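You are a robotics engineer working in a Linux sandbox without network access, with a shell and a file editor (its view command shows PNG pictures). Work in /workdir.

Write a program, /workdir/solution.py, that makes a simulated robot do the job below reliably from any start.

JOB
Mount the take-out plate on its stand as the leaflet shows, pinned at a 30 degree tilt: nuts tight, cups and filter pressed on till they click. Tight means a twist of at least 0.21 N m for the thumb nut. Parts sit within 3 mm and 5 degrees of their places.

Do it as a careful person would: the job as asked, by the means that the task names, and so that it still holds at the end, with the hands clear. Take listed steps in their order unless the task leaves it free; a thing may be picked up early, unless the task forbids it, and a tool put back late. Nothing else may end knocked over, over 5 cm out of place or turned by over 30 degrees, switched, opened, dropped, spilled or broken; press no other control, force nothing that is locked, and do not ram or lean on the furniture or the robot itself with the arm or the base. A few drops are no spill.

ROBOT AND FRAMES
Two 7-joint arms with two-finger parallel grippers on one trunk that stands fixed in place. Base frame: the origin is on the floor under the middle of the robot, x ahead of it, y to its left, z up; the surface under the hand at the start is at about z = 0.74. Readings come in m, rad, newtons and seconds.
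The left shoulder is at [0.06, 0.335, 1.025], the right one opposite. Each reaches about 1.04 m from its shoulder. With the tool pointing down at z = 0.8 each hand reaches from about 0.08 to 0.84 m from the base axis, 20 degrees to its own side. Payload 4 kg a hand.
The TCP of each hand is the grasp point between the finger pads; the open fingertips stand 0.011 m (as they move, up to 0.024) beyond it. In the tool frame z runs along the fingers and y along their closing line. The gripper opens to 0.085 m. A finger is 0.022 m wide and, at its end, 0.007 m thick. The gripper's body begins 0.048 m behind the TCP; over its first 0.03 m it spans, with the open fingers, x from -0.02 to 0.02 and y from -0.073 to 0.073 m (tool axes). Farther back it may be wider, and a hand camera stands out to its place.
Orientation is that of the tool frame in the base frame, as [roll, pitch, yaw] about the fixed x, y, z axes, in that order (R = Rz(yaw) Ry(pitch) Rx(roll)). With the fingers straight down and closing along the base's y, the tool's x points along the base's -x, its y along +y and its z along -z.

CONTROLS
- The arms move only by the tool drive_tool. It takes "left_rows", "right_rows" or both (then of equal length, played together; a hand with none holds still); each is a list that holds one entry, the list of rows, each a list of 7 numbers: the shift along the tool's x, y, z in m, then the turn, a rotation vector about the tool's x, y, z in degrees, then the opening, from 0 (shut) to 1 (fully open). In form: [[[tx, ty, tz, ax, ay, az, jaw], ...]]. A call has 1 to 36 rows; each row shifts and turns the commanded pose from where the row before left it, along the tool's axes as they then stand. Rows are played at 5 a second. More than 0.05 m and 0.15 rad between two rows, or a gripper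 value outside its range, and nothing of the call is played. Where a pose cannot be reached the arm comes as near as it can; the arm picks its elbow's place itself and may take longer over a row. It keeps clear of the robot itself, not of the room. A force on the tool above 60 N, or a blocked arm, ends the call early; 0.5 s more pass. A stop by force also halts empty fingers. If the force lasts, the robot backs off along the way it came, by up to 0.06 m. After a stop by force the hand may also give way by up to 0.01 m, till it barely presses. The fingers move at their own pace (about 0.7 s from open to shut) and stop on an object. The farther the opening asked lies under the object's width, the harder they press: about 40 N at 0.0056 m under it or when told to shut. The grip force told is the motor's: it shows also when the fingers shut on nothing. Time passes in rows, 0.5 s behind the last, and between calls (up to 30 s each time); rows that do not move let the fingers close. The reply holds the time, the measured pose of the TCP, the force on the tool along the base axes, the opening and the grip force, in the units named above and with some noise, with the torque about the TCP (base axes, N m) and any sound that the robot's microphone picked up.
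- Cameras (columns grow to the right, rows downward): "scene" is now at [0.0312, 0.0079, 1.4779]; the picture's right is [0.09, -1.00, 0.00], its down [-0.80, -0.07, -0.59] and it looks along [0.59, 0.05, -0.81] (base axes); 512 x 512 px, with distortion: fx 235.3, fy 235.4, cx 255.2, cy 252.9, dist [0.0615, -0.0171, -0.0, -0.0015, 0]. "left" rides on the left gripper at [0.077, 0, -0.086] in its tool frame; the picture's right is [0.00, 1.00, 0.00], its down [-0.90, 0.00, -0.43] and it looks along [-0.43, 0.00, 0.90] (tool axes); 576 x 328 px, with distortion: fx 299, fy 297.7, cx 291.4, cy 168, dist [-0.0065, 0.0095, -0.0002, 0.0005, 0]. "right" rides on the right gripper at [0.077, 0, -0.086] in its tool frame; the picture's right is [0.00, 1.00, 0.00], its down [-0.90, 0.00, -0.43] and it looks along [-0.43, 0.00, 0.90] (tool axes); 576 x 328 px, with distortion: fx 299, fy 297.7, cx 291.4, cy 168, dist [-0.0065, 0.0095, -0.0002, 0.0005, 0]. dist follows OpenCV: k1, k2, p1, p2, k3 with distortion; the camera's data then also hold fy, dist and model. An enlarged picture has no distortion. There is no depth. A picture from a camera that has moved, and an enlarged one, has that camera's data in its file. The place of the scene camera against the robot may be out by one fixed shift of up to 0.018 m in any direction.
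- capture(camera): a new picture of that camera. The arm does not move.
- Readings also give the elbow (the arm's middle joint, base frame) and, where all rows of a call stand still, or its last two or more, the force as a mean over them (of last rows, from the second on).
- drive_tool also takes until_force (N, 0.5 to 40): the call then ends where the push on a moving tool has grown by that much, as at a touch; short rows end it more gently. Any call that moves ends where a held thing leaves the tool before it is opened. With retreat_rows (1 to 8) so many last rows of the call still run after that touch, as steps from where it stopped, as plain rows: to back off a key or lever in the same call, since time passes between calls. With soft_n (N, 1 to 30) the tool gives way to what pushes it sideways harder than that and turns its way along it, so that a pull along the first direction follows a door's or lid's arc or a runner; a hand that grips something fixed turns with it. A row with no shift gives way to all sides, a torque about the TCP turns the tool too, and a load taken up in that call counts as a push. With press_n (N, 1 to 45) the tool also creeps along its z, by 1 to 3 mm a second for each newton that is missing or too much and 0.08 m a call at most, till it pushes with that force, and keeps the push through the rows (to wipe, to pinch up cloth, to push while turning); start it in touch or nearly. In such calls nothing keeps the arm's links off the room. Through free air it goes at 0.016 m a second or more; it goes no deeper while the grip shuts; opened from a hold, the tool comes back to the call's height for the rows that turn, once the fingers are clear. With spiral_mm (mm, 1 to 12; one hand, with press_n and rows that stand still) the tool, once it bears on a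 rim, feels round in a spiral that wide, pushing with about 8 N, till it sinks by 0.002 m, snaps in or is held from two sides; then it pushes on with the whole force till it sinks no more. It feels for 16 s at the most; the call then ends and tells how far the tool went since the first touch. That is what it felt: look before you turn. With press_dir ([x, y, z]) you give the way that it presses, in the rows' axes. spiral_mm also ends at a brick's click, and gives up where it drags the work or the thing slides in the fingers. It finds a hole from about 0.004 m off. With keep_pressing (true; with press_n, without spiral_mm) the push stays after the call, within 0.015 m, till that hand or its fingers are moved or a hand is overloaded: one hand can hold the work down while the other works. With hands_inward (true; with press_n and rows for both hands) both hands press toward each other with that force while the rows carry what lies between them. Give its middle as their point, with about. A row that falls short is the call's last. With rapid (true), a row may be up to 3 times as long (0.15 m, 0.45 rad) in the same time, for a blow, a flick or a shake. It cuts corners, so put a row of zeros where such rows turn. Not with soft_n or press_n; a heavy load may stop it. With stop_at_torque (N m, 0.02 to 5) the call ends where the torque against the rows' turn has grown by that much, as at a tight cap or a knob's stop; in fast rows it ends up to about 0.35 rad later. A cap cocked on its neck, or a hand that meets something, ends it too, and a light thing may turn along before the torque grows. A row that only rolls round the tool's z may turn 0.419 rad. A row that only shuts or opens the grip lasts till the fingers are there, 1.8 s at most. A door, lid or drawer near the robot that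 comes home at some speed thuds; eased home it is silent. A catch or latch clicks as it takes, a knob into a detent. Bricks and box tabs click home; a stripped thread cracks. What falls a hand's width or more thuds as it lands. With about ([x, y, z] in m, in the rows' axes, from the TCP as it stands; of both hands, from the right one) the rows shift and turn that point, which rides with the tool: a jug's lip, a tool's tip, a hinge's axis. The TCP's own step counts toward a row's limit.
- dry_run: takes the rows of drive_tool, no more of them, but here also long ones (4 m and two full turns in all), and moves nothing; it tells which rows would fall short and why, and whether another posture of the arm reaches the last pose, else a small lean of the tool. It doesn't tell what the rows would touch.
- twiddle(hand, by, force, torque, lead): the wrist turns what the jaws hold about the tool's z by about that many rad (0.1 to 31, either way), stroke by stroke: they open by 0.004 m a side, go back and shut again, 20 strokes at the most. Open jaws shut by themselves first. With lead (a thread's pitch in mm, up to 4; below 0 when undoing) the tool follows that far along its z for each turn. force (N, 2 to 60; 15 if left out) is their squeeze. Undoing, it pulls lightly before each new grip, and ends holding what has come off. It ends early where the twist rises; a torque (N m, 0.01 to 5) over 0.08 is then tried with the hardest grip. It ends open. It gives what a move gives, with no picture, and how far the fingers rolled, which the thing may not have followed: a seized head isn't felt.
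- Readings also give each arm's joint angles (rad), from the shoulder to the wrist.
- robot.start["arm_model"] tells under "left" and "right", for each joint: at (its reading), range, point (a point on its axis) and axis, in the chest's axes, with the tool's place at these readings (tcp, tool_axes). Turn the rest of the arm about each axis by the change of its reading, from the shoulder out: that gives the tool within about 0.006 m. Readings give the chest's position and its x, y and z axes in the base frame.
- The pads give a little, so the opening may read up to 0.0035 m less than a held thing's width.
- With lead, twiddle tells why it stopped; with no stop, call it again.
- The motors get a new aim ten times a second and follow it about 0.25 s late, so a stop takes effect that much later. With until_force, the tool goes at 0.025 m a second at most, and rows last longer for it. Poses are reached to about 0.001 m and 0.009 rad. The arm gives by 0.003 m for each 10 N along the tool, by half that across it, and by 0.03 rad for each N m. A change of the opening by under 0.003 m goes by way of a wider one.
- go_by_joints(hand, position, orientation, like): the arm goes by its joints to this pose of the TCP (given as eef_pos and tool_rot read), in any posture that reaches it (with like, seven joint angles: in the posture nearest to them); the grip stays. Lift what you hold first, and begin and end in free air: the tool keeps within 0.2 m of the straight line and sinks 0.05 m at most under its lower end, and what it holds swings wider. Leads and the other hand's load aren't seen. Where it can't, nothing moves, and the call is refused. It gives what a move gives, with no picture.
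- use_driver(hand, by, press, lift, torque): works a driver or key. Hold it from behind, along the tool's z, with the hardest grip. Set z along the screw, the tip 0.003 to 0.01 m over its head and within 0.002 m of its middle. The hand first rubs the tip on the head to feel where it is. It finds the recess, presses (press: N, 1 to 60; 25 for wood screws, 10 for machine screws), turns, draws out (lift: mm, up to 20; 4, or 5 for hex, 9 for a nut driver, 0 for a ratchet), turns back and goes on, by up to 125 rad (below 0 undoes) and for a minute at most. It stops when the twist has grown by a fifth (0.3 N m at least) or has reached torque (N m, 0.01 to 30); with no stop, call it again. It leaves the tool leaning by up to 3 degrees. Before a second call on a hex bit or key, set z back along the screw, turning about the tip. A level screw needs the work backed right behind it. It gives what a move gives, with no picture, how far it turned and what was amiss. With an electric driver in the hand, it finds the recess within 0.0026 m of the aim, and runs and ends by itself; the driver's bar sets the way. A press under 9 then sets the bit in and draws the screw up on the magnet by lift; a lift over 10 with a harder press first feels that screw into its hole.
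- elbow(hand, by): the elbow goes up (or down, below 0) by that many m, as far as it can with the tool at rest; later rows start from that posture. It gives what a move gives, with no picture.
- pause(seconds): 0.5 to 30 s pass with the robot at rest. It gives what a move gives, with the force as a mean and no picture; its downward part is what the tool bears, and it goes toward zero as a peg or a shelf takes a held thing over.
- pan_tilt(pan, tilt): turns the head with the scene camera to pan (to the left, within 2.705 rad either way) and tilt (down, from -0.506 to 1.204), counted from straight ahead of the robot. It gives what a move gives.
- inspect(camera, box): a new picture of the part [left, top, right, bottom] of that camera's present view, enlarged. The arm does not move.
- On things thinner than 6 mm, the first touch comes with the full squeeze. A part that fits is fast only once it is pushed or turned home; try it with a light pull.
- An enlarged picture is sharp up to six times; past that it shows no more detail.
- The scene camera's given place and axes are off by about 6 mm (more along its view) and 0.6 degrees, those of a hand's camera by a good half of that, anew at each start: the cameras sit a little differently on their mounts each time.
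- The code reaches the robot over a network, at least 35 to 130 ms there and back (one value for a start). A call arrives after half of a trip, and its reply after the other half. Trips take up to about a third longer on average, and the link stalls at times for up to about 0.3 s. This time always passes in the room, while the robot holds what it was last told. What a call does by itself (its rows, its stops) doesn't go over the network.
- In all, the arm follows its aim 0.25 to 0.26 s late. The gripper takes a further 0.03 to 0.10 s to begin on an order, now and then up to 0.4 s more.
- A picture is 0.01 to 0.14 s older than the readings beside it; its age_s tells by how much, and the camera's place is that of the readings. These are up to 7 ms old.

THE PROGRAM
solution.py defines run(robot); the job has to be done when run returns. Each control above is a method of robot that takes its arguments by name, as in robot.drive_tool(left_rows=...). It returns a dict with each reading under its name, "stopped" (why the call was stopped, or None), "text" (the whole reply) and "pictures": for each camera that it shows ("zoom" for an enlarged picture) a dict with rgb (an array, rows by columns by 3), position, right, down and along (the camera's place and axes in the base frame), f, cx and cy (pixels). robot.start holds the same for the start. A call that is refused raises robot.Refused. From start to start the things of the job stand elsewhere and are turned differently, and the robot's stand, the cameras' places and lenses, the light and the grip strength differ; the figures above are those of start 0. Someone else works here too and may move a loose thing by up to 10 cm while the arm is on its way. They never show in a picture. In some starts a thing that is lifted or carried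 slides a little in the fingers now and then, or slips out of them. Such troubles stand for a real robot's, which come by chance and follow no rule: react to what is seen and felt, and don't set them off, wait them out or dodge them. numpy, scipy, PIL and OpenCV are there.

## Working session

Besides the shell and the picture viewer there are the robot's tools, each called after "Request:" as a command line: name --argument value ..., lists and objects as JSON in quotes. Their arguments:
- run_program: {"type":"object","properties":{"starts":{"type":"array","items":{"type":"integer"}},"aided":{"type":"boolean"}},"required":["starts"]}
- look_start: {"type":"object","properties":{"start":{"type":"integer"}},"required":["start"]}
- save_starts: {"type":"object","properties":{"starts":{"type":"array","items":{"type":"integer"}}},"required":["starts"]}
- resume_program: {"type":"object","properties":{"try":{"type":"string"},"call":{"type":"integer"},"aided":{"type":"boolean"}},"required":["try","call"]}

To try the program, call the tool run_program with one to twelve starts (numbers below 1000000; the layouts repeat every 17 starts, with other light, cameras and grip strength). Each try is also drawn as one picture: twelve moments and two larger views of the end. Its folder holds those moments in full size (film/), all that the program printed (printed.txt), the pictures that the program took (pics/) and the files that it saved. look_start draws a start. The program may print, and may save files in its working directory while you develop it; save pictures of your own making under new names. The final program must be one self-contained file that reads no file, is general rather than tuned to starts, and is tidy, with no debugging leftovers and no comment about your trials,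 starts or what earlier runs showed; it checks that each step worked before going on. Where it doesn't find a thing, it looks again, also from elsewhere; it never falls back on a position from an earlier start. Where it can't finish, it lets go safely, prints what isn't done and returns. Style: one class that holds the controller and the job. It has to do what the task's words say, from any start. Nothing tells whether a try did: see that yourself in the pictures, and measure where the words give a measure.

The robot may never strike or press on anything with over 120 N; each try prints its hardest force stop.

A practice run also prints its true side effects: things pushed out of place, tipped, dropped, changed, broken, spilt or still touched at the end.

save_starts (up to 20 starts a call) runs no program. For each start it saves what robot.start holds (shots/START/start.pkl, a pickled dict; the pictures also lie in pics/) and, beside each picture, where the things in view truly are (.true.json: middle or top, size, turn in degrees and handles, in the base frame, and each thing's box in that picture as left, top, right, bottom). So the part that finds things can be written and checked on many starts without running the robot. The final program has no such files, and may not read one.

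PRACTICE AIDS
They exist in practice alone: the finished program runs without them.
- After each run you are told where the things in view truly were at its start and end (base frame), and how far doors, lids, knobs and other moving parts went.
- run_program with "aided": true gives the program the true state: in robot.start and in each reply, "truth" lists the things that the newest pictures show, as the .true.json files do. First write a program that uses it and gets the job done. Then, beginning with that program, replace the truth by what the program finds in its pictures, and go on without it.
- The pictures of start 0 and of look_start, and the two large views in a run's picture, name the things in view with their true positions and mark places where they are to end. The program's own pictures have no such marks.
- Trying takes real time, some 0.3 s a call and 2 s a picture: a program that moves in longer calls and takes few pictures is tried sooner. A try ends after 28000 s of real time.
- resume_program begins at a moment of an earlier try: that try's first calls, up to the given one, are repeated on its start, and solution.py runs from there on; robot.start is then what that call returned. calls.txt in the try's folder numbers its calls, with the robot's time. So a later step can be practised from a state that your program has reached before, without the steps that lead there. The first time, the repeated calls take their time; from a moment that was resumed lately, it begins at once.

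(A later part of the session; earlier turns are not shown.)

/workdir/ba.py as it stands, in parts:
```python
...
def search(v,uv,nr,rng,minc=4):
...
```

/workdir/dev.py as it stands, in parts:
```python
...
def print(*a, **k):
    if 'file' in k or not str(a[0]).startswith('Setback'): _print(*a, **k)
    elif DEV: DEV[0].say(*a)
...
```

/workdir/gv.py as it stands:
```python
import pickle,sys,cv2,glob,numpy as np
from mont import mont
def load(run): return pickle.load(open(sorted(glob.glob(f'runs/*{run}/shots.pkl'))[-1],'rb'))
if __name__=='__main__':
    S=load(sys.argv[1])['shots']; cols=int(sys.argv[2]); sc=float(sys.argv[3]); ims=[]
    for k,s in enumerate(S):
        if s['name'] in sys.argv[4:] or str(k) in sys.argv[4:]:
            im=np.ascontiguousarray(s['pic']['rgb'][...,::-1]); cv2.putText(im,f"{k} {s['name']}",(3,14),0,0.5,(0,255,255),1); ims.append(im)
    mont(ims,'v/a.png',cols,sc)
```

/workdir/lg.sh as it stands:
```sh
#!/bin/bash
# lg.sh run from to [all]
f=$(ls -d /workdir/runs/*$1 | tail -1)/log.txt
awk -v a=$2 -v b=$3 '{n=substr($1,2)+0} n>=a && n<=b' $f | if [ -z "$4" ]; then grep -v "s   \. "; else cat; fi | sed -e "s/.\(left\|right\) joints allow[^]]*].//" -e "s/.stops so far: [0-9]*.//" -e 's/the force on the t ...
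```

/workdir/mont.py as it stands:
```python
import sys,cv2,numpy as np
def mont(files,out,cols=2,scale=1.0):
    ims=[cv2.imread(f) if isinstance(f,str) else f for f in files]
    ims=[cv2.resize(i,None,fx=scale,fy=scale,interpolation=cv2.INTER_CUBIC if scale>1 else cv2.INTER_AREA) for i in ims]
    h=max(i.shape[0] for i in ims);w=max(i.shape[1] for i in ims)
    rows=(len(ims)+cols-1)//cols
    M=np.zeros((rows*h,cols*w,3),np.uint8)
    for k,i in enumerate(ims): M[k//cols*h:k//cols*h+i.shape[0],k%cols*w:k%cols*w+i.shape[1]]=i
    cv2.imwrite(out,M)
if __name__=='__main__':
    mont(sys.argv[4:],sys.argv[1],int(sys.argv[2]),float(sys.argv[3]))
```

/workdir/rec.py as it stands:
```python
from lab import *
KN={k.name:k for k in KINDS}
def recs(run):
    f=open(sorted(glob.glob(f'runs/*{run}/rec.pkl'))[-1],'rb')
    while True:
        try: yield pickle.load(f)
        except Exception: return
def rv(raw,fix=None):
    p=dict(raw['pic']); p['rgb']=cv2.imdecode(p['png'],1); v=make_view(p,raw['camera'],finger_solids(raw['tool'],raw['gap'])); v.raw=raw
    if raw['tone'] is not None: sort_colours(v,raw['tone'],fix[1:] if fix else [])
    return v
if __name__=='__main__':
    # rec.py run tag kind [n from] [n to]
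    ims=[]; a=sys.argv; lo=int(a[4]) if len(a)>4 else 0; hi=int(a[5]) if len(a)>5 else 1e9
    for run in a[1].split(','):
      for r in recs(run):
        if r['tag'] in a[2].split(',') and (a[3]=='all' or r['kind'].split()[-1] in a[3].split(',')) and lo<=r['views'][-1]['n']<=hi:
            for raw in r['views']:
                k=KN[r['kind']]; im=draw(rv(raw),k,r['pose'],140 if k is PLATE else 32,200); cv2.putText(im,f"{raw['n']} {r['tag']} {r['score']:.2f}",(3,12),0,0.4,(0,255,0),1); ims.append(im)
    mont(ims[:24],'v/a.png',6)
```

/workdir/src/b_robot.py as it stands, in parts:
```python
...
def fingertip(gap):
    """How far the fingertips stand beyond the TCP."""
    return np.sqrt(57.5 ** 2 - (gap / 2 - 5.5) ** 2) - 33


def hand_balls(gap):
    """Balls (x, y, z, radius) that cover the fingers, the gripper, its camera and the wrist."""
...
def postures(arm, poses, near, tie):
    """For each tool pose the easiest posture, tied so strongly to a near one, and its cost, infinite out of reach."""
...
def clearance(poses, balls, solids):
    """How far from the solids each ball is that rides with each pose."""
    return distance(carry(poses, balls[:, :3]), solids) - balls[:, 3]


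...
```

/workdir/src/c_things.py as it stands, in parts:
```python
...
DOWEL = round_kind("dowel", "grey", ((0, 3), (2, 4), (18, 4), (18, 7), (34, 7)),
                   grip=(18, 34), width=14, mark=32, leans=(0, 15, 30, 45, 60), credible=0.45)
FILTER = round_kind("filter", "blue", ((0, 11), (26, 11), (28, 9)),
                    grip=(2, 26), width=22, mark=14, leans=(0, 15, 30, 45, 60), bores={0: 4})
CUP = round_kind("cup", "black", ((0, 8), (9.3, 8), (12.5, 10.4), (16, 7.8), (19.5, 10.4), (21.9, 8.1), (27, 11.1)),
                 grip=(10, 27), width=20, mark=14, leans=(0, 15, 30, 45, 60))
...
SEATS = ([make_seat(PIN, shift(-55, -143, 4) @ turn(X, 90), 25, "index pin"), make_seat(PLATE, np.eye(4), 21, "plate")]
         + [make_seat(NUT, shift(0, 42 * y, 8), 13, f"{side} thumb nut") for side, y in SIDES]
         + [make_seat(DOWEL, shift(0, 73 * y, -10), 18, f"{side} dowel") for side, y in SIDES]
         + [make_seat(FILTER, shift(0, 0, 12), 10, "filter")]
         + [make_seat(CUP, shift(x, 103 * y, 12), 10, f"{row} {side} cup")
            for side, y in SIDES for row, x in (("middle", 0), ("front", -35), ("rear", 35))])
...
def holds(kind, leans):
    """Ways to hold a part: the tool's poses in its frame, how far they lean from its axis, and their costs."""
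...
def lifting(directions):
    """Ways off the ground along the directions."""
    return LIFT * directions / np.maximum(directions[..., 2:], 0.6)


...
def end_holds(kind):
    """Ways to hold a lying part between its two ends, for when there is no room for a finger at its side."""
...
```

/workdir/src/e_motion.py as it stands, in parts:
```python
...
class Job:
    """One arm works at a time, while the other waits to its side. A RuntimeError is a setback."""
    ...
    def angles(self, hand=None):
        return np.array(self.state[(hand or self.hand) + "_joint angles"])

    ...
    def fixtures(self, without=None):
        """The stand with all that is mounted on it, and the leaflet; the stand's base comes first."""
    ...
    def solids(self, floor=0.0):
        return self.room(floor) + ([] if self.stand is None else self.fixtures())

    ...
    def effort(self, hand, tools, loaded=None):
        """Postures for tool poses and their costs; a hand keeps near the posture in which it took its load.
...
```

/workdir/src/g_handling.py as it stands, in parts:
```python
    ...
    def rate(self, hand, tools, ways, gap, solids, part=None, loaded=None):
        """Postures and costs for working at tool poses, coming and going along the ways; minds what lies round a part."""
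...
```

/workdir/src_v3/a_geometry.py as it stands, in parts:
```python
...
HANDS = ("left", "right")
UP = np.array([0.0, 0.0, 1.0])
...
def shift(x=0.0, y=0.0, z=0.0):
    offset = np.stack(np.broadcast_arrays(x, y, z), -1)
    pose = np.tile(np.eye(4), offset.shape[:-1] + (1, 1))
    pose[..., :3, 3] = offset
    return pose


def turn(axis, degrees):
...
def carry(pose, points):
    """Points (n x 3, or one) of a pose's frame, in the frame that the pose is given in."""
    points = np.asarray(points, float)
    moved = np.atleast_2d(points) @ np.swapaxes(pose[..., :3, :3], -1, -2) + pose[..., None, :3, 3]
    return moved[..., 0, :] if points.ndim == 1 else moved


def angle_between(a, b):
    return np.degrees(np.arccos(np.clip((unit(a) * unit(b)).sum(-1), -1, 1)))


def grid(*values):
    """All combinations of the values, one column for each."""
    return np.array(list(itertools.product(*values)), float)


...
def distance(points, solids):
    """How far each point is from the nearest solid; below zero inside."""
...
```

```bash
cd /workdir; ./lg.sh 018_start31 300 329 | cut -c1-230; cat > t_seat.py <<'EOF'
import re,glob,sys,numpy as np
from collections import defaultdict
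D=defaultdict(list)
for f in sorted(sum([glob.glob(f'runs/{r}_*/log.txt') for r in sys.argv[1:]],[])):
    for l in open(f):
        m=re.search(r'seated (.*?) S .* tilt (\S+) score (\S+) moved \[(.*?)\] err \[(.*?)\] truetilt (\S+) priorerr \[(.*?)\]',l)
        if m: D[m[1]].append((f.split('/')[1],l.split()[0],float(m[2]),float(m[3]),np.array(m[4].split(),float),np.array(m[5].split(),float),float(m[6]),np.array(m[7].split(),float)))
np.set_printoptions(precision=1,suppress=True,linewidth=200)
for k,v in D.items():
    v=[x for x in v if x[3]>0.3 and np.linalg.norm(x[7])<20]
    q=lambda a:np.percentile(a,[50,90,98,100])
    print(k,len(v),'shift',q([np.linalg.norm(x[4][:3]) for x in v]),'z',np.percentile([x[4][2] for x in v],[0,5,50,95,100]),'tilt',q([np.linalg.norm(x[4][3:5]) for x in v]),'yaw',q([abs(x[4][5]) for x in v]),'tilterr',q([abs(x[2]-x[6]) for x in v]),'poserr',q([np.linalg.norm(x[5]) for x in v]))
    for x in v:
        if np.linalg.norm(x[4][:3])>2.3 or np.linalg.norm(x[4][3:5])>3.3 or np.linalg.norm(x[7])>2.3 or abs(x[6]-(90 if 'pin' in k else 30))>3: print('    ',*x)
EOF
python t_seat.py 018
```

```text
#309 975s examine dowel S [-160.5 -129. 17.] tilt 0.1 score 0.98 err [-0.4 -0.4 0.] truetilt 0 
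#309 975s plan left final [5.7 3.6] lean 0 part in tool [0. 0. 48.5]
#312 982s again dowel S [-160.4 -128.8 17.] tilt 0.1 score 0.98 moved [-0.2 -0.1 -0. -0. -0. 0.] err [-0.5 -0.2 0.] truetilt 0 priorerr [-0.4 -0.4 0.] 
#318 994s hold dowel S [-32.3 -73. 153.9] tilt 30.0 score 0.63 moved [0. -0. 0. -0. -0. 0.] err [-1. -0.2 0.2] truetilt 30 priorerr [-1. -0.2 0.2] 
#320 999s in [-0. 0.8 -16.7 -0. -0.1 -0.1] 
#321 1010s in [-2.6 0.8 -2.3 -0. 0.5 0.5] 
#324 1013s seated dowel S [-2.7 -72.6 98.] tilt 29.7 score 0.18 moved [-0.9 0.3 1. -0.3 0.3 0.] err [2.1 1.2 -3.] truetilt 33 priorerr [3.2 1.7 -3.4] ((0.62), (1.4))
#328 1021s seated dowel S [-3.7 -72.4 98.] tilt 30.9 score 0.42 moved [-1.5 0.6 1.4 0.1 -0.9 -0.] err [1.2 0.6 -3.] truetilt 33 priorerr [3.2 1.7 -3.4] ((0.77), (2.2))
#328 1021s STEP 12 mount ['filter'] real 773 cpu 70
index pin 18 shift [1.2 2.3 2.8 3. ] z [-0.6 -0.5 -0.1  1.1  1.2] tilt [1.6 3.  4.1 4.3] yaw [0. 0. 0. 0.] tilterr [1.  2.4 2.5 2.5] poserr [1.3 1.9 2.  2.1]
     018_start19 #80 94.1 0.52 [ 2.6  1.5  0.2  2.9 -3.2  0. ] [-0.1 -1.2  1.2] 93.0 [-0.6 -0.5  0.5]
     018_start22 #84 93.3 0.54 [ 2.4 -0.  -0.2  2.1 -2.9  0. ] [1.4 1.3 0.2] 93.0 [0.5 0.  0.5]
plate 23 shift [2.1 2.8 2.8 2.9] z [-2.7 -2.5 -1.8 -0.6 -0.4] tilt [0.7 1.  1.2 1.2] yaw [0.1 0.9 1.  1. ] tilterr [0.2 0.4 0.7 0.9] poserr [2.1 2.8 3.  3.2]
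     018_start18 #89 30.0 0.65 [-0.8  1.  -2.3  1.1 -0.  -0. ] [ 1.   0.3 -2.4] 30.0 [ 0.5 -0.6  0.1]
     018_start19 #107 30.2 0.66 [-1.  -0.4 -2.2 -0.9 -0.2  0.1] [ 0.3 -1.  -2.3] 30.0 [ 0.3 -0.7  0.1]
     018_start20 #95 29.5 0.61 [ 0.3  0.1 -2.3  1.1  0.5 -0.7] [ 2.   0.8 -1.7] 30.0 [0.5 0.9 0.1]
     018_start22 #112 30.2 0.63 [ 0.1  0.3 -2.5  1.  -0.1  0.1] [ 1.6  1.1 -2.1] 30.0 [0.8 0.  0.1]
     018_start23 #94 30.4 0.64 [-0.5  1.1 -2.5  0.9 -0.4 -0. ] [ 1.2  0.2 -2.3] 30.0 [ 0.5 -0.8  0.1]
     018_start24 #175 30.0 0.66 [-0.9  1.4 -2.2  1.   0.   0.1] [ 1.   0.3 -2.2] 30.0 [ 0.7 -0.9  0.1]
     018_start25 #618 30.3 0.58 [-1.5  1.5 -1.2  0.2 -0.3 -0. ] [-0.3  1.6 -1.7] 30.0 [0.5 0.1 0.1]
     018_start28 #110 30.0 0.65 [-1.2  0.7 -2.5  1.  -0.  -0. ] [ 0.7  0.5 -2.7] 30.0 [0.5 0.  0.1]
     018_start31 #99 30.2 0.66 [ 0.1  1.2 -2.   1.  -0.1 -0.9] [ 0.2  1.3 -1.6] 30.0 [ 0.1 -0.1  0.1]
     018_start51 #95 29.8 0.62 [-0.3 -0.7 -2.7 -1.   0.2  0.1] [ 1.7 -1.2 -2.4] 30.0 [ 0.5 -0.7  0.1]
thumb nut 46 shift [0.6 1.4 1.8 1.8] z [-1.6 -1.5 -0.3  0.5  0.8] tilt [0.7 1.6 1.8 1.9] yaw [0. 0. 0. 0.] tilterr [0.4 0.9 1.6 1.8] poserr [0.6 1.6 1.9 2. ]
dowel 46 shift [1.2 1.9 2.2 2.3] z [-2.2 -1.6 -0.9 -0.4  1.4] tilt [0.8 1.1 1.8 2.9] yaw [0. 0. 0. 0.] tilterr [0.4 1.1 2.7 3.9] poserr [0.9 1.5 3.4 4.1]
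     018_start24 #276 30.4 0.5 [-0.8  0.  -2.2  0.8 -0.4 -0. ] [ 1.  -0.1 -1.7] 31.0 [0.7 0.1 0.6]
     018_start31 #328 30.9 0.42 [-1.5  0.6  1.4  0.1 -0.9 -0. ] [ 1.2  0.6 -3. ] 33.0 [ 3.2  1.7 -3.4]
     018_start31 #509 29.1 0.46 [-0.3  0.6  0.8 -1.3  1.   0. ] [ 2.2  2.1 -2.7] 33.0 [ 3.2  1.7 -3.4]
filter 23 shift [0.9 1.3 1.4 1.4] z [-0.5 -0.5  0.2  0.6  0.7] tilt [0.1 0.2 0.3 0.3] yaw [0. 0. 0. 0.] tilterr [0.1 0.2 0.2 0.2] poserr [0.7 0.9 0.9 0.9]
cup 138 shift [1.  1.8 2.4 2.7] z [-0.9 -0.4  0.3  1.   1.9] tilt [0.7 2.1 3.3 5.7] yaw [0. 0. 0. 0.] tilterr [0.3 0.6 0.9 1.3] poserr [0.8 1.2 1.5 2.2]
     018_start18 #284 27.0 0.77 [-0.8  0.1  0.5  1.4  3.  -0. ] [0.3 0.2 0.4] 27.0 [0.6 0.4 0.1]
     018_start20 #405 31.4 0.62 [-0.  -0.3  0.6  0.1 -1.4  0. ] [ 1.6 -0.5  1.5] 31.0 [ 2.2 -0.2  1.1]
     018_start20 #461 29.8 0.68 [-1.9 -1.3  0.3 -0.   0.2 -0. ] [-0.2 -0.4 -0.1] 30.0 [1.5 0.9 0.6]
     018_start20 #462 30.6 0.58 [-1.5 -1.   0.6  0.3 -0.6 -0. ] [ 0.4 -1.2  0.8] 31.0 [ 2.2 -0.2  1.1]
     018_start20 #463 29.7 0.77 [-2.1 -1.5 -0.1  0.5  0.3 -0. ] [ 0.2 -0.6  0. ] 30.0 [1.8 0.9 1.1]
     018_start22 #397 26.9 0.7 [-1.2 -0.8  1.1  0.6  3.1 -0. ] [ 0.1 -0.6  0.8] 26.0 [0.1 0.7 0.1]
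     018_start22 #448 26.7 0.76 [-1.1  0.1  1.   0.3  3.3  0. ] [-0.5  0.1  0.8] 27.0 [0.1 0.7 0.1]
     018_start27 #416 25.3 0.6 [-1.  -0.2  0.7  2.9  4.9 -0. ] [ 0.1 -0.6 -0.3] 24.0 [ 0.3  0.3 -0.9]
     018_start27 #507 25.2 0.63 [-0.6  0.4  0.7  2.3  4.8 -0. ] [ 0.5  0.1 -0.1] 25.0 [ 0.3  0.3 -0.9]
     018_start31 #511 30.4 0.64 [ 2.3  1.   0.   1.  -0.3  0. ] [-0.1  0.3 -0.3] 31.0 [-0.9 -1.5 -1.4]
     018_start31 #512 30.5 0.66 [ 2.4  1.3  0.3  0.2 -0.5  0. ] [0.1 0.2 0.5] 31.0 [-0.3 -2.  -0.9]
     018_start31 #513 30.9 0.73 [ 2.3  0.4  0.   0.4 -0.9  0. ] [-0.4  0.4  0.2] 31.0 [-1.5 -1.1 -0.9]
```

```bash
cd /workdir; ./lg.sh 018_start51 440 720 | cut -c1-200 | grep -v " seated \| in \[" | head -60; grep -h " in \[" -A3 runs/018*/log.txt | grep -B3 "seated dowel" | grep " in " | head -0; python - <<'EOF'
import re,glob,numpy as np
for kind in ('dowel','plate','index pin','thumb nut'):
    out=[]
    for f in sorted(glob.glob('/workdir/runs/01[678]_*/log.txt')):
        seq=[]
        for l in open(f):
            if ' hold ' in l: seq=[]; k=kind in l
            m=re.search(r's in \[(.*?)\]',l)
            if m: seq.append(float(m[1].split()[2]))
            if ' seated '+kind in l and seq and k: out.append(seq); seq=[]; k=False
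    print(kind,out)
EOF
```

```text
#440 1300s examine cup S [55.7 306.6 23.5] tilt 0.0 score 0.89 err [0.5 -0.1 0.5] truetilt 0 
#440 1300s plan left final [inf 4.7 7.8 6.5] lean 0 part in tool [0. 0. 34.8]
#443 1308s again cup S [56.1 306.8 23.5] tilt 0.0 score 1.17 moved [-0. 0.5 0. -0. -0. -0.] err [0.9 0.2 0.5] truetilt 0 priorerr [0.5 -0.1 0.5] 
#447 1315s ! drive_tool the cup slipped out of the fingers S [55.8 306.8 104.2] [0.1 0.9 0. 1.2 -0. 1.1 -2.1] [] [] None
#447 1315s Setback: the cup slipped out of the fingers.
#448 1315s LOST [(array([134.2, 404.6, 10.]), 90), (array([68.1, 285.7, 20.]), 90), (array([208.1, 242.6, 13.]), 0), (array([2.1, 224.7, 10.]), 90), (array([93.1, 189.6, 13.]), 0)]
#457 1329s examine cup S [68.4 285.8 20.] tilt 90.1 score 0.84 err [0.2 0.2 0.] truetilt 90 
#457 1329s plan left rest [34. 500. 10.] up 0 [inf inf inf inf inf 32.8 inf 40.9] lean 90 part in tool [18.5 0. 20.3]
#460 1344s again cup S [68.2 285.8 20.] tilt 90.1 score 1.19 moved [-0. -0.2 -0. -0.4 0. -0.] err [0.1 0.1 0.] truetilt 90 priorerr [0.2 0.2 0.] 
#466 1355s hold cup S [20.3 499.9 69.6] tilt 89.9 score 0.32 moved [0. 0. -0. -0. -0. 0.] err [0. -0.2 -0.6] truetilt 90 priorerr [0. -0.2 -0.6] 
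#477 1376s examine cup S [20.4 499.5 10.] tilt 90.0 score 1.04 err [0.2 -0.2 0.] truetilt 90 
#477 1376s plan left final [inf inf inf 10.7] lean 45 part in tool [7.1 0. 31.4]
#481 1387s again cup S [20.2 499.4 10.] tilt 90.0 score 1.24 moved [-0. 0. 0.2 -0.5 0. -0.] err [-0. -0.3 0.] truetilt 90 priorerr [0.2 -0.2 0.] 
#487 1401s hold cup S [-67.8 102.8 143.2] tilt 30.2 score 0.37 moved [0. 0. 0. -0. -0. -0.] err [-0.2 -0.1 0.1] truetilt 30 priorerr [-0.2 -0.1 0.1] 
#493 1412s STEP 15 mount ['rear left cup'] real 1100 cpu 124
#502 1432s examine cup S [2.3 224.6 10.] tilt 90.1 score 0.88 err [0.2 -0.1 0.] truetilt 90 
#502 1432s plan left rest [117. 487.9 10.] up 0 [inf inf inf inf inf 30.6 44.6 47.] lean 105 part in tool [17.9 0. 15.5]
#505 1440s again cup S [2.6 224.5 10.] tilt 90.1 score 1.16 moved [0. 0.4 0.1 0. 0. 0.] err [0.5 -0.2 0.] truetilt 90 priorerr [0.2 -0.1 0.] 
#511 1453s hold cup S [110.8 500.2 69.9] tilt 89.9 score 0.23 moved [0. 0. -0. -0. -0. -0.] err [0.6 -0.2 -0.1] truetilt 90 priorerr [0.6 -0.2 -0.1] 
#522 1474s examine cup S [110.5 498.3 10.] tilt 90.1 score 1.02 err [0.3 -0.4 0.] truetilt 90 
#522 1474s plan left final [inf inf inf 7.7] lean 45 part in tool [10.1 0. 33.4]
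#526 1489s again cup S [110.2 498.4 10.] tilt 90.1 score 1.17 moved [-0. -0.1 0.3 -1.3 0. 0.] err [-0. -0.2 0.] truetilt 90 priorerr [0.3 -0.4 0.] 
#532 1505s hold cup S [-7.9 104.2 177.9] tilt 29.9 score 0.33 moved [0. -0. -0. -0. -0. -0.] err [-0. 0.5 0.1] truetilt 30 priorerr [-0. 0.5 0.1] 
#538 1515s STEP 16 mount ['middle right cup'] real 1193 cpu 134
#546 1530s examine cup S [92.9 190. 13.5] tilt 0.1 score 1.06 err [-0.2 0.4 0.5] truetilt 0 
#546 1530s plan left final [inf 1.2] lean 0 part in tool [0. 0. 34.8]
#549 1540s again cup S [92.9 190. 13.5] tilt 0.1 score 0.00 moved [0. -0. 0. -0. 0. 0.] err [8.8 62.4 3.5] truetilt 90 priorerr [8.8 62.4 3.5] 
#549 1540s Setback: the cup is no longer where it was.
#556 1553s examine cup S [134. 404.6 10.] tilt 89.9 score 0.92 err [-0.2 0. 0.] truetilt 90 
#556 1553s plan left rest [32.1 493. 10.] up 0 [inf inf inf inf inf 27.2] lean 90 part in tool [-18.5 0. 20.3]
#559 1565s again cup S [134.6 404.1 10.] tilt 89.9 score 1.26 moved [0. 0.7 0.5 0.3 -0. 0.] err [0.3 -0.5 0.] truetilt 90 priorerr [-0.2 0. 0.] 
#565 1576s hold cup S [21.2 500.4 70.4] tilt 90.3 score 0.37 moved [0. 0. 0. -0. -0. -0.] err [-0.1 -0.3 0.6] truetilt 91 priorerr [-0.1 -0.3 0.6] 
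#576 1600s examine cup S [20.5 498.6 10.] tilt 89.9 score 0.94 err [0.3 -0.1 0.] truetilt 90 
#576 1600s plan left final [inf inf inf 9.1] lean 45 part in tool [13.1 0. 35.4]
#579 1608s again cup S [20.4 498.4 10.] tilt 89.9 score 1.21 moved [-0. 0. -0. -0.8 0. 0.] err [0.2 -0.3 0.] truetilt 90 priorerr [0.3 -0.1 0.] 
#586 1626s hold cup S [-37.9 -102. 161.2] tilt 30.2 score 0.37 moved [0. 0. 0. 0. 0. 0.] err [0.2 0.2 -0.3] truetilt 30 priorerr [0.2 0.2 -0.3] 
#592 1636s STEP 17 mount ['front right cup'] real 1288 cpu 146
#602 1656s examine cup S [207.7 241.8 13.5] tilt 0.0 score 0.79 err [-0.4 -0.7 0.5] truetilt 0 
#602 1656s plan left final [inf 1.9] lean 15 part in tool [4.8 0. 34.2]
#605 1666s again cup S [208.8 242.6 13.5] tilt 0.0 score 1.27 moved [-0.1 1.4 0. -0. -0. 0.] err [0.7 0. 0.5] truetilt 0 priorerr [-0.4 -0.7 0.5] 
#612 1683s hold cup S [-68.9 -103.2 143.7] tilt 29.8 score 0.43 moved [0. 0. 0. -0. -0. -0.] err [0.1 -0.1 0.3] truetilt 30 priorerr [0.1 -0.1 0.3] 
#618 1693s STEP 18 mount ['rear right cup'] real 1332 cpu 151
#634 1721s examine cup S [264. 740.3 20.] tilt 90.0 score -0.39 err [244.6 636.8 -111.] truetilt 29 
#640 1736s examine cup S [-7. 692.6 15.9] tilt 90.0 score -0.40 err [34.6 588.9 -80.1] truetilt 31 
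#657 1761s examine cup S [83.5 127.2 10.] tilt 90.0 score 1.13 err [-0.6 -0.5 0.] truetilt 90 
#657 1761s plan right final [inf inf inf inf inf inf inf inf] lean 15 part in tool [-1.8 0. 44.2]
#657 1761s Setback: no hand can take the cup where it lies.
#684 1824s examine cup S [84. 127.1 10.] tilt 90.1 score 0.84 err [-0. -0.5 0.] truetilt 90 
#684 1824s plan right final [inf inf inf inf inf inf inf inf] lean 15 part in tool [-1.8 0. 44.2]
#684 1824s Setback: no hand can take the cup where it lies.
#715 1888s examine cup S [85.7 127. 10.] tilt 90.1 score 0.91 err [1.7 -0.6 0.] truetilt 90 
#715 1888s plan right final [inf inf inf inf inf inf inf inf] lean 15 part in tool [-1.8 0. 44.2]
#715 1888s Setback: no hand can take the cup where it lies.
dowel [[0.5], [-6.0, 2.8], [0.2], [0.1], [0.6], [0.6], [0.5], [0.5], [1.3], [-3.7, 4.5], [-15.0, -14.7, 4.2], [1.4], [-0.6], [0.7], [0.3], [0.3], [1.5], [1.6], [0.8], [-16.8, 1.1], [-18.4, 0.6], [-16.5, 1.3], [-15.1, 2.1], [-16.5, 2.3], [-21.2, -2.1], [-20.9, -1.6], [1.7], [-0.7], [0.4], [0.8], [1.1], [1.1], [0.9], [1.0], [-8.4, 1.1], [-16.7, 0.8], [1.2], [-17.7, 1.9], [1.0], [1.3], [0.9], [0.9], [1.2], [-15.6, 1.6], [1.3], [1.0], [0.1], [1.0], [0.9], [0.7], [-17.2, 1.5], [-16.7, -2.3], [0.8], [0.7]]
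plate [[0.0], [3.2], [1.5], [0.1], [0.6], [0.1], [0.6], [1.1], [0.5], [-0.5], [-0.2], [-1.2], [-1.7], [0.2], [0.7], [0.6], [0.2], [0.2], [-21.1, 1.4], [0.5], [-0.1], [0.5], [0.4], [0.6], [0.7], [0.6], [-3.2, -3.1, -1.3], [0.2]]
index pin [[1.5], [-0.2, 2.4], [-5.0, -7.5, 5.4], [2.4], [-4.8, -6.4, 5.3], [-5.7, -6.4, 4.3], [-0.8], [-0.5], [0.6], [0.5], [0.3], [0.1], [-1.2], [1.9], [0.7], [-3.8, -0.0], [-0.2], [-0.2], [0.3], [-0.5], [0.3], [0.3], [-0.4], [0.1], [0.2], [-0.2], [-0.2], [-0.3], [0.7]]
thumb nut [[-8.0], [-8.1], [-8.4], [-8.6], [-8.0], [-8.2], [-8.0], [-8.3], [-7.5], [-11.5, -4.7], [-7.7], [-7.6], [-7.9], [-8.0], [-8.1], [-8.4], [-7.1], [-7.1], [-8.1], [-7.9], [-7.8], [-8.3], [-12.6, -6.1], [-10.7, -9.1], [-11.2, -9.2], [-11.7, -9.7], [-11.7, -5.7], [-6.8], [-8.8], [-7.8], [-8.2], [-7.6], [-7.9], [-7.6], [-7.8], [-7.8], [-7.5], [-7.8], [-7.7], [-7.8], [-7.4], [-7.6], [-8.0], [-7.9], [-7.7], [-7.6], [-7.4], [-7.6], [-7.7], [-7.8], [-7.6], [-7.6], [-8.1], [-7.6], [-7.4]]
```

```bash
cd /workdir; cat t_chain.py | head -50; cat lab.py | head -30; python rec.py 018_start51 examine cup 650 660; grep -m2 "stand \[" runs/018_start51/log.txt
```

```text
import glob,pickle,time,sys
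exec(''.join(open(f).read() for f in sorted(glob.glob((sys.argv[3] if len(sys.argv)>3 else 'src')+'/*.py'))))
np.set_printoptions(precision=0,suppress=True,linewidth=170)
def job(run,n):
    j=Job.__new__(Job); j.__dict__.update(pickle.load(open(f'runs/{run}/state{n}.pkl','rb')))
    j.done=[x for x in SEATS if x.name in [y.name for y in j.done]]; j.sightings=[]; j.stand[2,3]=740; return j
rng=np.random.default_rng(1); tot=[]
for run in sys.argv[1].split(','):
    for t in range(int(sys.argv[2])):
        k=[0,2,4,6,7,11][t%6]; seat=SEATS[k]; kind=seat.kind; j=job(run,20); j.done=SEATS[:k]
        while True:
            p=np.array([rng.uniform(-190,200),rng.uniform(-400,400),0]); i=np.round((p[:2]+(220,640))/10).astype(int)
            if j.bare[i[0]-1:i[0]+2,i[1]-1:i[1]+2].all(): break
        down=t%12>=7 and t%2
        pose=j.stand@shift(*p)@(shift(z=kind.length)@turn(Y,180) if down else turn(Z,rng.uniform(0,360))@shift(z=kind.width/2)@turn(Y,90)@shift(z=-kind.mark))
        out=[]; t0=time.time()
        for n in range(8):
            j.attempt=n//4
            part=SimpleNamespace(kind=kind,pose=pointing(pose[:3,3],pose[:3,2]),frames=[],sighting=SimpleNamespace(point=pose[:3,3],failures=0))
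            crowding=lambda views,points: np.zeros(points.shape[:-1])
            try: P=j.plan(part,seat)
            except RuntimeError: out.append('NONE'); n=9; break
            out.append(f"{P.cost:.0f}"+('' if P.goal.final else f"{carry(inv(j.stand),P.target[:3,3])[:2]}{'U' if P.target[2,2]>.5 else 'L'}"))
            if P.goal.final: break
            pose=P.target
        tot.append(n)
        if n>1+down: print(run,kind.name,'down' if down else '',p[:2],*out,f'{time.time()-t0:.0f}s',flush=True)
print(np.bincount(tot))
import glob,pickle,time,sys
exec(''.join(open(f).read() for f in sorted(glob.glob('src/[a-d]_*.py'))))
from mont import mont
from gv import load
np.set_printoptions(precision=2,suppress=True,linewidth=170)
def rd(r,h): return placed(1000*np.array(r[h+'_eef_pos']),Rotation.from_euler('xyz',r[h+'_tool_rot']))
def sv(s,mount=None):
    p=s['pic']
    if s['cam']=='scene': return make_view(p,placed(1000*np.array(p['position']),Rotation.from_matrix(np.column_stack([p['right'],p['down'],p['along']]))),[])
    T=rd(s['state'],s['cam']); b=finger_solids(T,1000*s['state'][s['cam']+'_finger_gap'])
    v=make_view(p,T@(CAMERA_MOUNT if mount is None else mount[s['cam']]),b); v.tool=T; return v
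def dd(a,b):
    s=to_step(inv(a)@b); return np.r_[s[:3],np.degrees(s[3:])]
def bgr(v): return np.ascontiguousarray(v.rgb[...,::-1].astype(np.uint8))
RUNS=[0,1,2,4,7,8,9,10,11,12,13,14,16]
def world(k,D):
    t=[t for t in D['things'] if t['name']=='leaflet'][0]; L=shift(t['centre'][0]*1e3,t['centre'][1]*1e3,740)@turn(Z,t['yaw']+90)@shift(-96)
    return stand_solids(D['stand'],0)[1:]+[block(L@LEAFLET_LEAN,(-8,-218,-5),(12,218,310))]
COL=dict(table=(120,140,150),grey=(255,255,255),black=(255,0,255),brass=(0,200,255),blue=(255,80,0),red=(0,0,255))
def labels(v):
    im=bgr(v)//4
    for n,m in v.colours.items(): im[m]=COL.get(n,(0,255,0))
    return im

def tones(D,M):
    return {h:table_tone([sv(s,M) for s in D['shots'] if s['name']=='calib' and s['cam']==h],D['stand']) for h in HANDS if h in M}
def draw(v,kind,P,half=45,size=240,solids=()):
    c=project(v,carry(P,(0,0,kind.length/2))); r=half*pixels_per_mm(v,P[:3,3]); k=size/2/r
    A=np.array([[k,0,size/2-k*c[0]],[0,k,size/2-k*c[1]]]); im=cv2.warpAffine(bgr(v),A,(size,size),flags=cv2.INTER_CUBIC)
    e=in_sight(v,seen_from(P,partial(part_outline,kind),v.camera[:3,3]),solids)
#0 0s STEP 1 find_stand [] real 0 cpu 1
#4 8s stand [600.3  15.2 740.    0.    0.   -0.7] [] 0
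```

View /workdir/runs/018_start51/film.png

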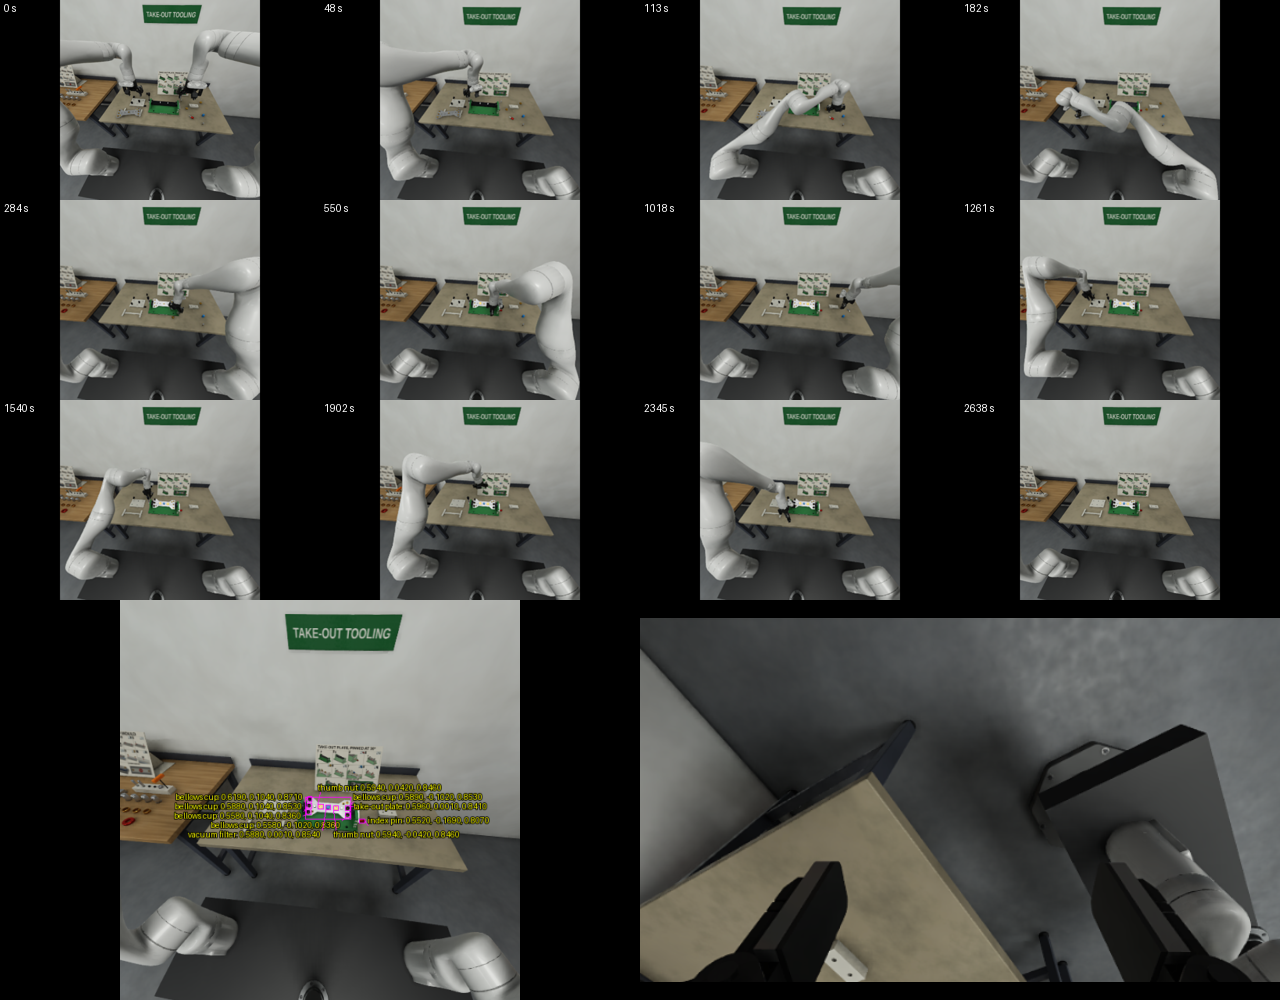

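```bash
cd /workdir; cat > t_reach.py <<'EOF'
import glob,pickle,time,sys
exec(''.join(open(f).read() for f in sorted(glob.glob('src/*.py'))))
np.set_printoptions(precision=1,suppress=True,linewidth=170)
def job(run,n):
    j=Job.__new__(Job); j.__dict__.update(pickle.load(open(f'runs/{run}/state{n}.pkl','rb')))
    j.done=[x for x in SEATS if x.name in [y.name for y in j.done]]; j.sightings=[]; j.stand[2,3]=740; return j
def recs(run):
    f=open(f'runs/{run}/rec.pkl','rb')
    while True:
        try: yield pickle.load(f)
        except EOFError: return
if __name__=='__main__':
    j=job('018_start51',18)
    r=[r for r in recs('018_start51') if r['tag']=='examine' and r['views'][-1]['n']==657][0]
    P=r['pose']; print(inv(j.stand)@P, carry(inv(j.stand),j.leaflet[:3,3]))
    for grips in (holds(CUP,range(0,166,15)),end_holds(CUP)):
        tools=(P@turn(Z,[0,180])@grips.poses[:,None]).reshape(-1,4,4)
        balls=hand_balls(grips.width+10)*(1,1,1,1.1); S=j.solids()
        k=(clearance(tools,balls,S[:1]).min(-1)>1.2)&(angle_between(tools[:,:3,2],-UP)<65)
        tools=tools[k]; ways=lifting(-tools[:,:3,2]); 
        path = shift(*np.moveaxis(np.multiply.outer([0, 0.3, 1], ways), -1, 0)) @ tools
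        c=clearance(path,balls,S); e=j.effort('left',tools)[1]; e0=postures(j.arms['left'],tools,j.angles('left'),0)[1]
        for i in np.argsort(-c.min((0,2)))[:40:3]:
            T=inv(j.stand)@tools[i]; print(T[:3,2],T[:3,0],c[:,i].min(-1),balls[c[:,i].min(0).argmin()],e[i].round(1),e0[i].round(1))
        print()
EOF
python t_reach.py; grep -h "no longer where" -B1 runs/01[678]*/log.txt | grep again | cut -c1-170
```

```text
[[ -0.    1.   -0.   84.1]
 [ -0.   -0.   -1.  140.7]
 [ -1.   -0.    0.   10. ]
 [  0.    0.    0.    1. ]] [ 237.9 -115.6   -0. ]
[-0.  -0.7 -0.7] [-0.  -0.7  0.7] [-3.3 11.  31.9] [-8.  26.  15.7  3.9] 0.5 0.1
[-0.  -0.7 -0.7] [-0.  -0.7  0.7] [-3.3  8.3 26.1] [  0.   34.3 -43.9  19.8] 0.5 0.1
[-0.  -0.9 -0.5] [-0.  -0.5  0.9] [-4.3  8.3 53.1] [-8.  26.  15.7  3.9] 0.6 0.1
[-0.  -0.7 -0.7] [-0.  -0.7  0.7] [-4.7  7.5 25.2] [-8.  26.  15.7  3.9] 0.5 0.1
[-0.  -0.9 -0.5] [-0.  -0.5  0.9] [-5.3  7.4 51.6] [-8.  26.  15.7  3.9] 0.6 0.1
[-0.  -0.7 -0.7] [-0.  -0.7  0.7] [-5.4  8.9 27.4] [-8.  26.  15.7  3.9] 0.5 0.1
[-0.  -0.7 -0.7] [-0.  -0.7  0.7] [-5.4  9.  33.5] [-8.  26.  15.7  3.9] 0.5 0.1
[-0.  -0.7 -0.7] [-0.  -0.7  0.7] [-6.1  7.6 32.4] [-8.  26.  15.7  3.9] 0.5 0.1
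[-0.  -0.7 -0.7] [-0.  -0.7  0.7] [-6.1  8.2 29.8] [-8.  26.  15.7  3.9] 0.5 0.1
[-0.  -0.5 -0.9] [-0.  -0.9  0.5] [-6.3  2.  19.8] [  0.   40.7 -59.4  22. ] 0.4 0.0
[-0.  -0.7 -0.7] [ 0.   0.7 -0.7] [-6.5  7.5 26.5] [  8.  -26.   15.7   3.9] 0.4 0.1
[-0.  -0.5 -0.9] [-0.  -0.9  0.5] [-7.1  1.3 18.9] [  0.   40.7 -59.4  22. ] 0.4 0.0
[-0.  -0.5 -0.9] [-0.  -0.9  0.5] [-8.3  0.3 17.9] [  0.   40.7 -59.4  22. ] 0.4 0.0
[-0.  -0.5 -0.9] [ 0.   0.9 -0.5] [-9.8 -1.3 16.2] [  0.  -40.7 -59.4  22. ] 0.3 0.0

[-0.5  0.  -0.9] [ 0.9 -0.  -0.5] [ 6.2 21.7 19.6] [ 11.  -25.5  23.    0. ] inf inf
[-0.5  0.  -0.9] [-0.9  0.   0.5] [ 4.5 22.5 45.6] [-11.   25.5  23.    0. ] inf inf
[-0.3  0.  -1. ] [ 1.  -0.  -0.3] [ 3.9 18.9 38.3] [-11.   25.5  23.    0. ] inf inf
[-0.5  0.  -0.9] [-0.9  0.   0.5] [ 2.7 20.7 39.2] [-11.   25.5  23.    0. ] inf inf
[-0.5  0.  -0.9] [-0.9  0.   0.5] [ 1.9 19.9 45. ] [-11.   25.5  23.    0. ] inf inf
[-0.3  0.  -1. ] [-1.   0.   0.3] [-5.4  4.6 40.1] [ 79.    0.  -99.   29.7] inf inf
[-0.3  0.  -1. ] [-1.   0.   0.3] [-7.9  7.2 40.5] [ 79.    0.  -99.   29.7] inf inf
[-0. -0. -1.] [ 1. -0. -0.] [-10.    3.7  23.5] [ -38.     0.  -102.    27.5] 0.2 0.0
[-0. -0. -1.] [ 1. -0. -0.] [-12.2  -0.6  23.4] [ -38.     0.  -102.    27.5] 0.2 0.0
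[-0. -0. -1.] [ 1. -0. -0.] [-13.3  -1.4   9.6] [ -38.     0.  -102.    27.5] 0.2 0.0
[-0. -0. -1.] [ 1. -0. -0.] [-14.5  -2.1   9.4] [ -38.     0.  -102.    27.5] 0.2 0.0
[-0. -0. -1.] [ 1. -0. -0.] [-16.   -3.2   9.4] [ -38.     0.  -102.    27.5] 0.2 0.0
[-0. -0. -1.] [-1.  0.  0.] [-17.4 -11.2  -1.9] [ 79.    0.  -99.   29.7] 0.7 0.3
[-0. -0. -1.] [-1.  0.  0.] [-21.8 -13.3   2. ] [ 79.    0.  -99.   29.7] 0.7 0.3

#224 828s again filter S [ -23.6 -449.4   17.2] tilt 0.0 score 0.00 moved [-0. -0.  0.  0.  0. -0.] err [-51.   17.8   5.6] truetilt 0 priorerr [-51.   17.8   5.6] 
#108 228s again thumb nut S [  67.7 -204.     7.5] tilt 0.1 score 0.00 moved [ 0. -0.  0. -0.  0. -0.] err [-41.7  52.9   0.2] truetilt 0 priorerr [-41.7  52.9   0.2] 
#281 1050s again cup S [109.5  44.9  13.5] tilt 0.0 score 0.00 moved [-0.  0.  0. -0. -0.  0.] err [ 2.3 75.3  3.5] truetilt 90 priorerr [ 2.3 75.3  3.5] 
#549 1540s again cup S [ 92.9 190.   13.5] tilt 0.1 score 0.00 moved [ 0. -0.  0. -0.  0.  0.] err [ 8.8 62.4  3.5] truetilt 90 priorerr [ 8.8 62.4  3.5] 
```

```bash
cd /workdir; cat > t_reach2.py <<'EOF'
from t_reach import *
import t_reach
rng=np.random.default_rng(0)
def feasible(j,P,poses,width):
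    tools=(P@turn(Z,[0,180])@poses[:,None]).reshape(-1,4,4)
    return any(np.isfinite(j.rate(h,tools,lifting(-tools[:,:3,2]),width,j.solids())[1]).any() for h in HANDS)
def rake(j,P,kind):
    c=carry(P,(0,0,kind.length/2)); head,az,sl,spin,aside=grid(range(0,360,45),range(0,360,45),(0,15,30,45),range(0,360,90),(-8,0,8)).T
    F=shift(*c[:2],744)@turn(Z,head+np.degrees(np.arctan2(j.stand[1,0],j.stand[0,0])))
    T=F@shift(-kind.length/2-20,aside,11*np.sin(np.radians(sl)))@turn(Z,az)@turn(Y,180-sl)@turn(Z,spin)@shift(z=-fingertip(0))
    ok=(T[:,:3,2]*F[:,:3,0]).sum(1)>-0.3
    ok&=distance(carry(F,(50,0,6)),j.fixtures())>12
    T,F=T[ok],F[ok]
    if not len(T): return False
    tools=np.array([T,shift(*(60*F[:,:3,0]).T)@T])
    return any(np.isfinite(j.rate(h,tools,lifting(-tools[...,:3,2]),0,j.solids())[1].sum(0)).any() for h in HANDS)
for run in sys.argv[1].split(','):
    j=job(run,17); R=[]
    while len(R)<40:
        kind=(CUP,CUP,DOWEL,FILTER)[len(R)%4]
        p=np.array([rng.uniform(-150,210),rng.uniform(-240,240),0])
        P=j.stand@shift(*p)@turn(Z,rng.uniform(0,360))@shift(z=kind.width/2)@turn(Y,90)@shift(z=-kind.length/2)
        if distance(carry(P,[(0,0,0),(0,0,kind.length)]),j.fixtures()).min()<kind.radius: continue
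        H,E=holds(kind,range(0,166,15)),end_holds(kind)
        a=feasible(j,P,H.poses,H.width+10) or feasible(j,P,E.poses,E.width+10)
        c=carry(P,(0,0,kind.length/2))
        b=a or any(feasible(j,shift(*c)@turn(Z,s)@shift(*-c)@P,G.poses,G.width+14) for s in (-15,15,-30,30) for G in (E,H))
        r=a or rake(j,P,kind)
        R.append((a,b,r))
        if not a: print('  ',kind.name,p[:2],b,r)
    print(run,j.stand[:2,3],carry(inv(j.stand),j.leaflet[:3,3])[:2],np.sum(R,0),flush=True)
EOF
time python t_reach2.py 018_start51,018_start18,018_start19,018_start24
```

```text
   filter [  84.9 -108.6] True True
018_start51 [600.    0.3] [ 237.9 -115.6] [39 40 40]
018_start18 [550.    0.4] [211.2  -6. ] [40 40 40]
   dowel [ 20.1 189.8] True True
018_start19 [ 494.8 -495.1] [195.4 -17.4] [39 40 40]
   filter [156.7  72.1] False False
   dowel [194.3 104. ] False False
   filter [189.2 145.1] False False
   dowel [  73.5 -146.9] False True
   cup [167.9  36.3] False False
   dowel [177.3 -46.4] False False
   cup [176.7 121.3] False False
   dowel [126.3 -83.2] True True
018_start24 [600.2 100.1] [156.3 -73.9] [32 33 34]
real	0m18.681s
user	0m31.852s
sys	0m0.715s
```

```bash
cd /workdir; cat > t_reach3.py <<'EOF'
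import sys; A=sys.argv[1]; sys.argv[1]=''
from t_reach import *
exec(open('t_reach2.py').read().split('for run in')[0])
tot=[]
for run in A.split(','):
    j=job(run,17); n=0
    while n<60:
        kind=(CUP,CUP,DOWEL,FILTER)[n%4]
        p=np.array([rng.uniform(-150,210),rng.uniform(-240,240),0]); yaw=rng.uniform(0,360)
        if n==0: p,yaw=np.array([84,127,0.]),-90
        P=j.stand@shift(*p)@turn(Z,yaw)@shift(z=kind.width/2)@turn(Y,90)@shift(z=-kind.length/2)
        if not kind.radius<distance(carry(P,[(0,0,0),(0,0,kind.length)]),j.fixtures()).min()<kind.radius+25 or carry(inv(j.leaflet),P[:3,3])[0]>0: continue
        n+=1
        H,E=holds(kind,range(0,166,15)),end_holds(kind)
        if feasible(j,P,H.poses,H.width+10) or feasible(j,P,E.poses,E.width+10): continue
        c=carry(P,(0,0,kind.length/2))
        b=[any(feasible(j,shift(*c)@turn(Z,s)@shift(*-c)@P,G.poses,G.width+12) for s in (-k,k)) for G in (E,H) for k in (15,30)]+[feasible(j,P,H.poses,H.width+5) or feasible(j,P,E.poses,E.width+5),rake(j,P,kind)]
        print(run,kind.name,p[:2],round(yaw),np.array(b,int)); tot.append(b)
print(len(tot),np.sum(tot,0))
EOF
time python t_reach3.py 018_start51,018_start18,018_start19,018_start24,018_start27,018_start30
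```

```text
018_start51 cup [ 84. 127.] -90 [0 0 0 0 0 1]
018_start51 dowel [  84.9 -108.6] 253 [0 0 0 1 0 1]
018_start51 cup [78.3 -1.6] 59 [1 1 1 1 0 1]
018_start51 dowel [ 92.9 -65.8] 119 [0 0 1 0 0 1]
018_start51 dowel [  84.8 -120.7] 336 [0 0 1 1 0 1]
018_start51 cup [86.5 90. ] 211 [0 0 1 1 0 0]
018_start51 dowel [  76.3 -119.3] 76 [0 0 0 0 0 1]
018_start18 dowel [-101.   141.3] 55 [1 1 0 1 0 1]
018_start18 dowel [ 191.1 -152.2] 300 [1 1 0 0 0 1]
018_start18 dowel [ -96.3 -129.1] 263 [0 0 0 0 0 1]
018_start19 dowel [ -90.7 -170.1] 85 [0 0 0 0 0 1]
018_start19 dowel [-107.  -137.8] 329 [0 0 1 0 0 1]
018_start19 dowel [  84.3 -143.3] 135 [0 1 0 0 0 1]
018_start24 cup [ 84. 127.] -90 [0 0 0 0 0 0]
018_start24 dowel [126.2 -65.5] 284 [0 0 0 1 0 1]
018_start24 dowel [113.2 -67.6] 211 [1 1 1 1 0 1]
018_start24 filter [ 84.  157.6] 279 [0 0 0 1 0 1]
018_start24 dowel [84.2 37.6] 344 [0 0 1 0 0 0]
018_start24 dowel [ 74.9 -37.2] 109 [0 1 0 0 0 0]
018_start24 dowel [127.6 -99.4] 161 [1 1 1 1 0 1]
018_start24 dowel [-97.2  33.7] 115 [1 1 1 1 0 1]
018_start27 cup [ 84. 127.] -90 [0 0 0 0 0 1]
018_start27 dowel [ 197.3 -121.9] 69 [1 1 0 0 0 1]
018_start27 dowel [198.3  68. ] 297 [0 1 0 0 0 1]
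018_start27 dowel [ 93.8 -48.1] 197 [0 0 1 1 1 1]
018_start27 cup [ 81.4 143.4] 76 [0 0 1 1 0 1]
018_start30 cup [ 87.6 153.6] 202 [1 1 1 1 0 1]
018_start30 dowel [-99.7 110. ] 44 [0 1 0 1 0 1]
018_start30 dowel [ 39.6 196.1] 33 [1 1 0 0 1 1]
018_start30 dowel [ 75.9 162.7] 260 [0 0 0 0 0 1]
018_start30 dowel [74.2 47.2] 101 [0 0 0 0 0 1]
31 [ 9 13 12 14  2 27]
real	0m42.808s
user	1m21.203s
sys	0m0.936s
```

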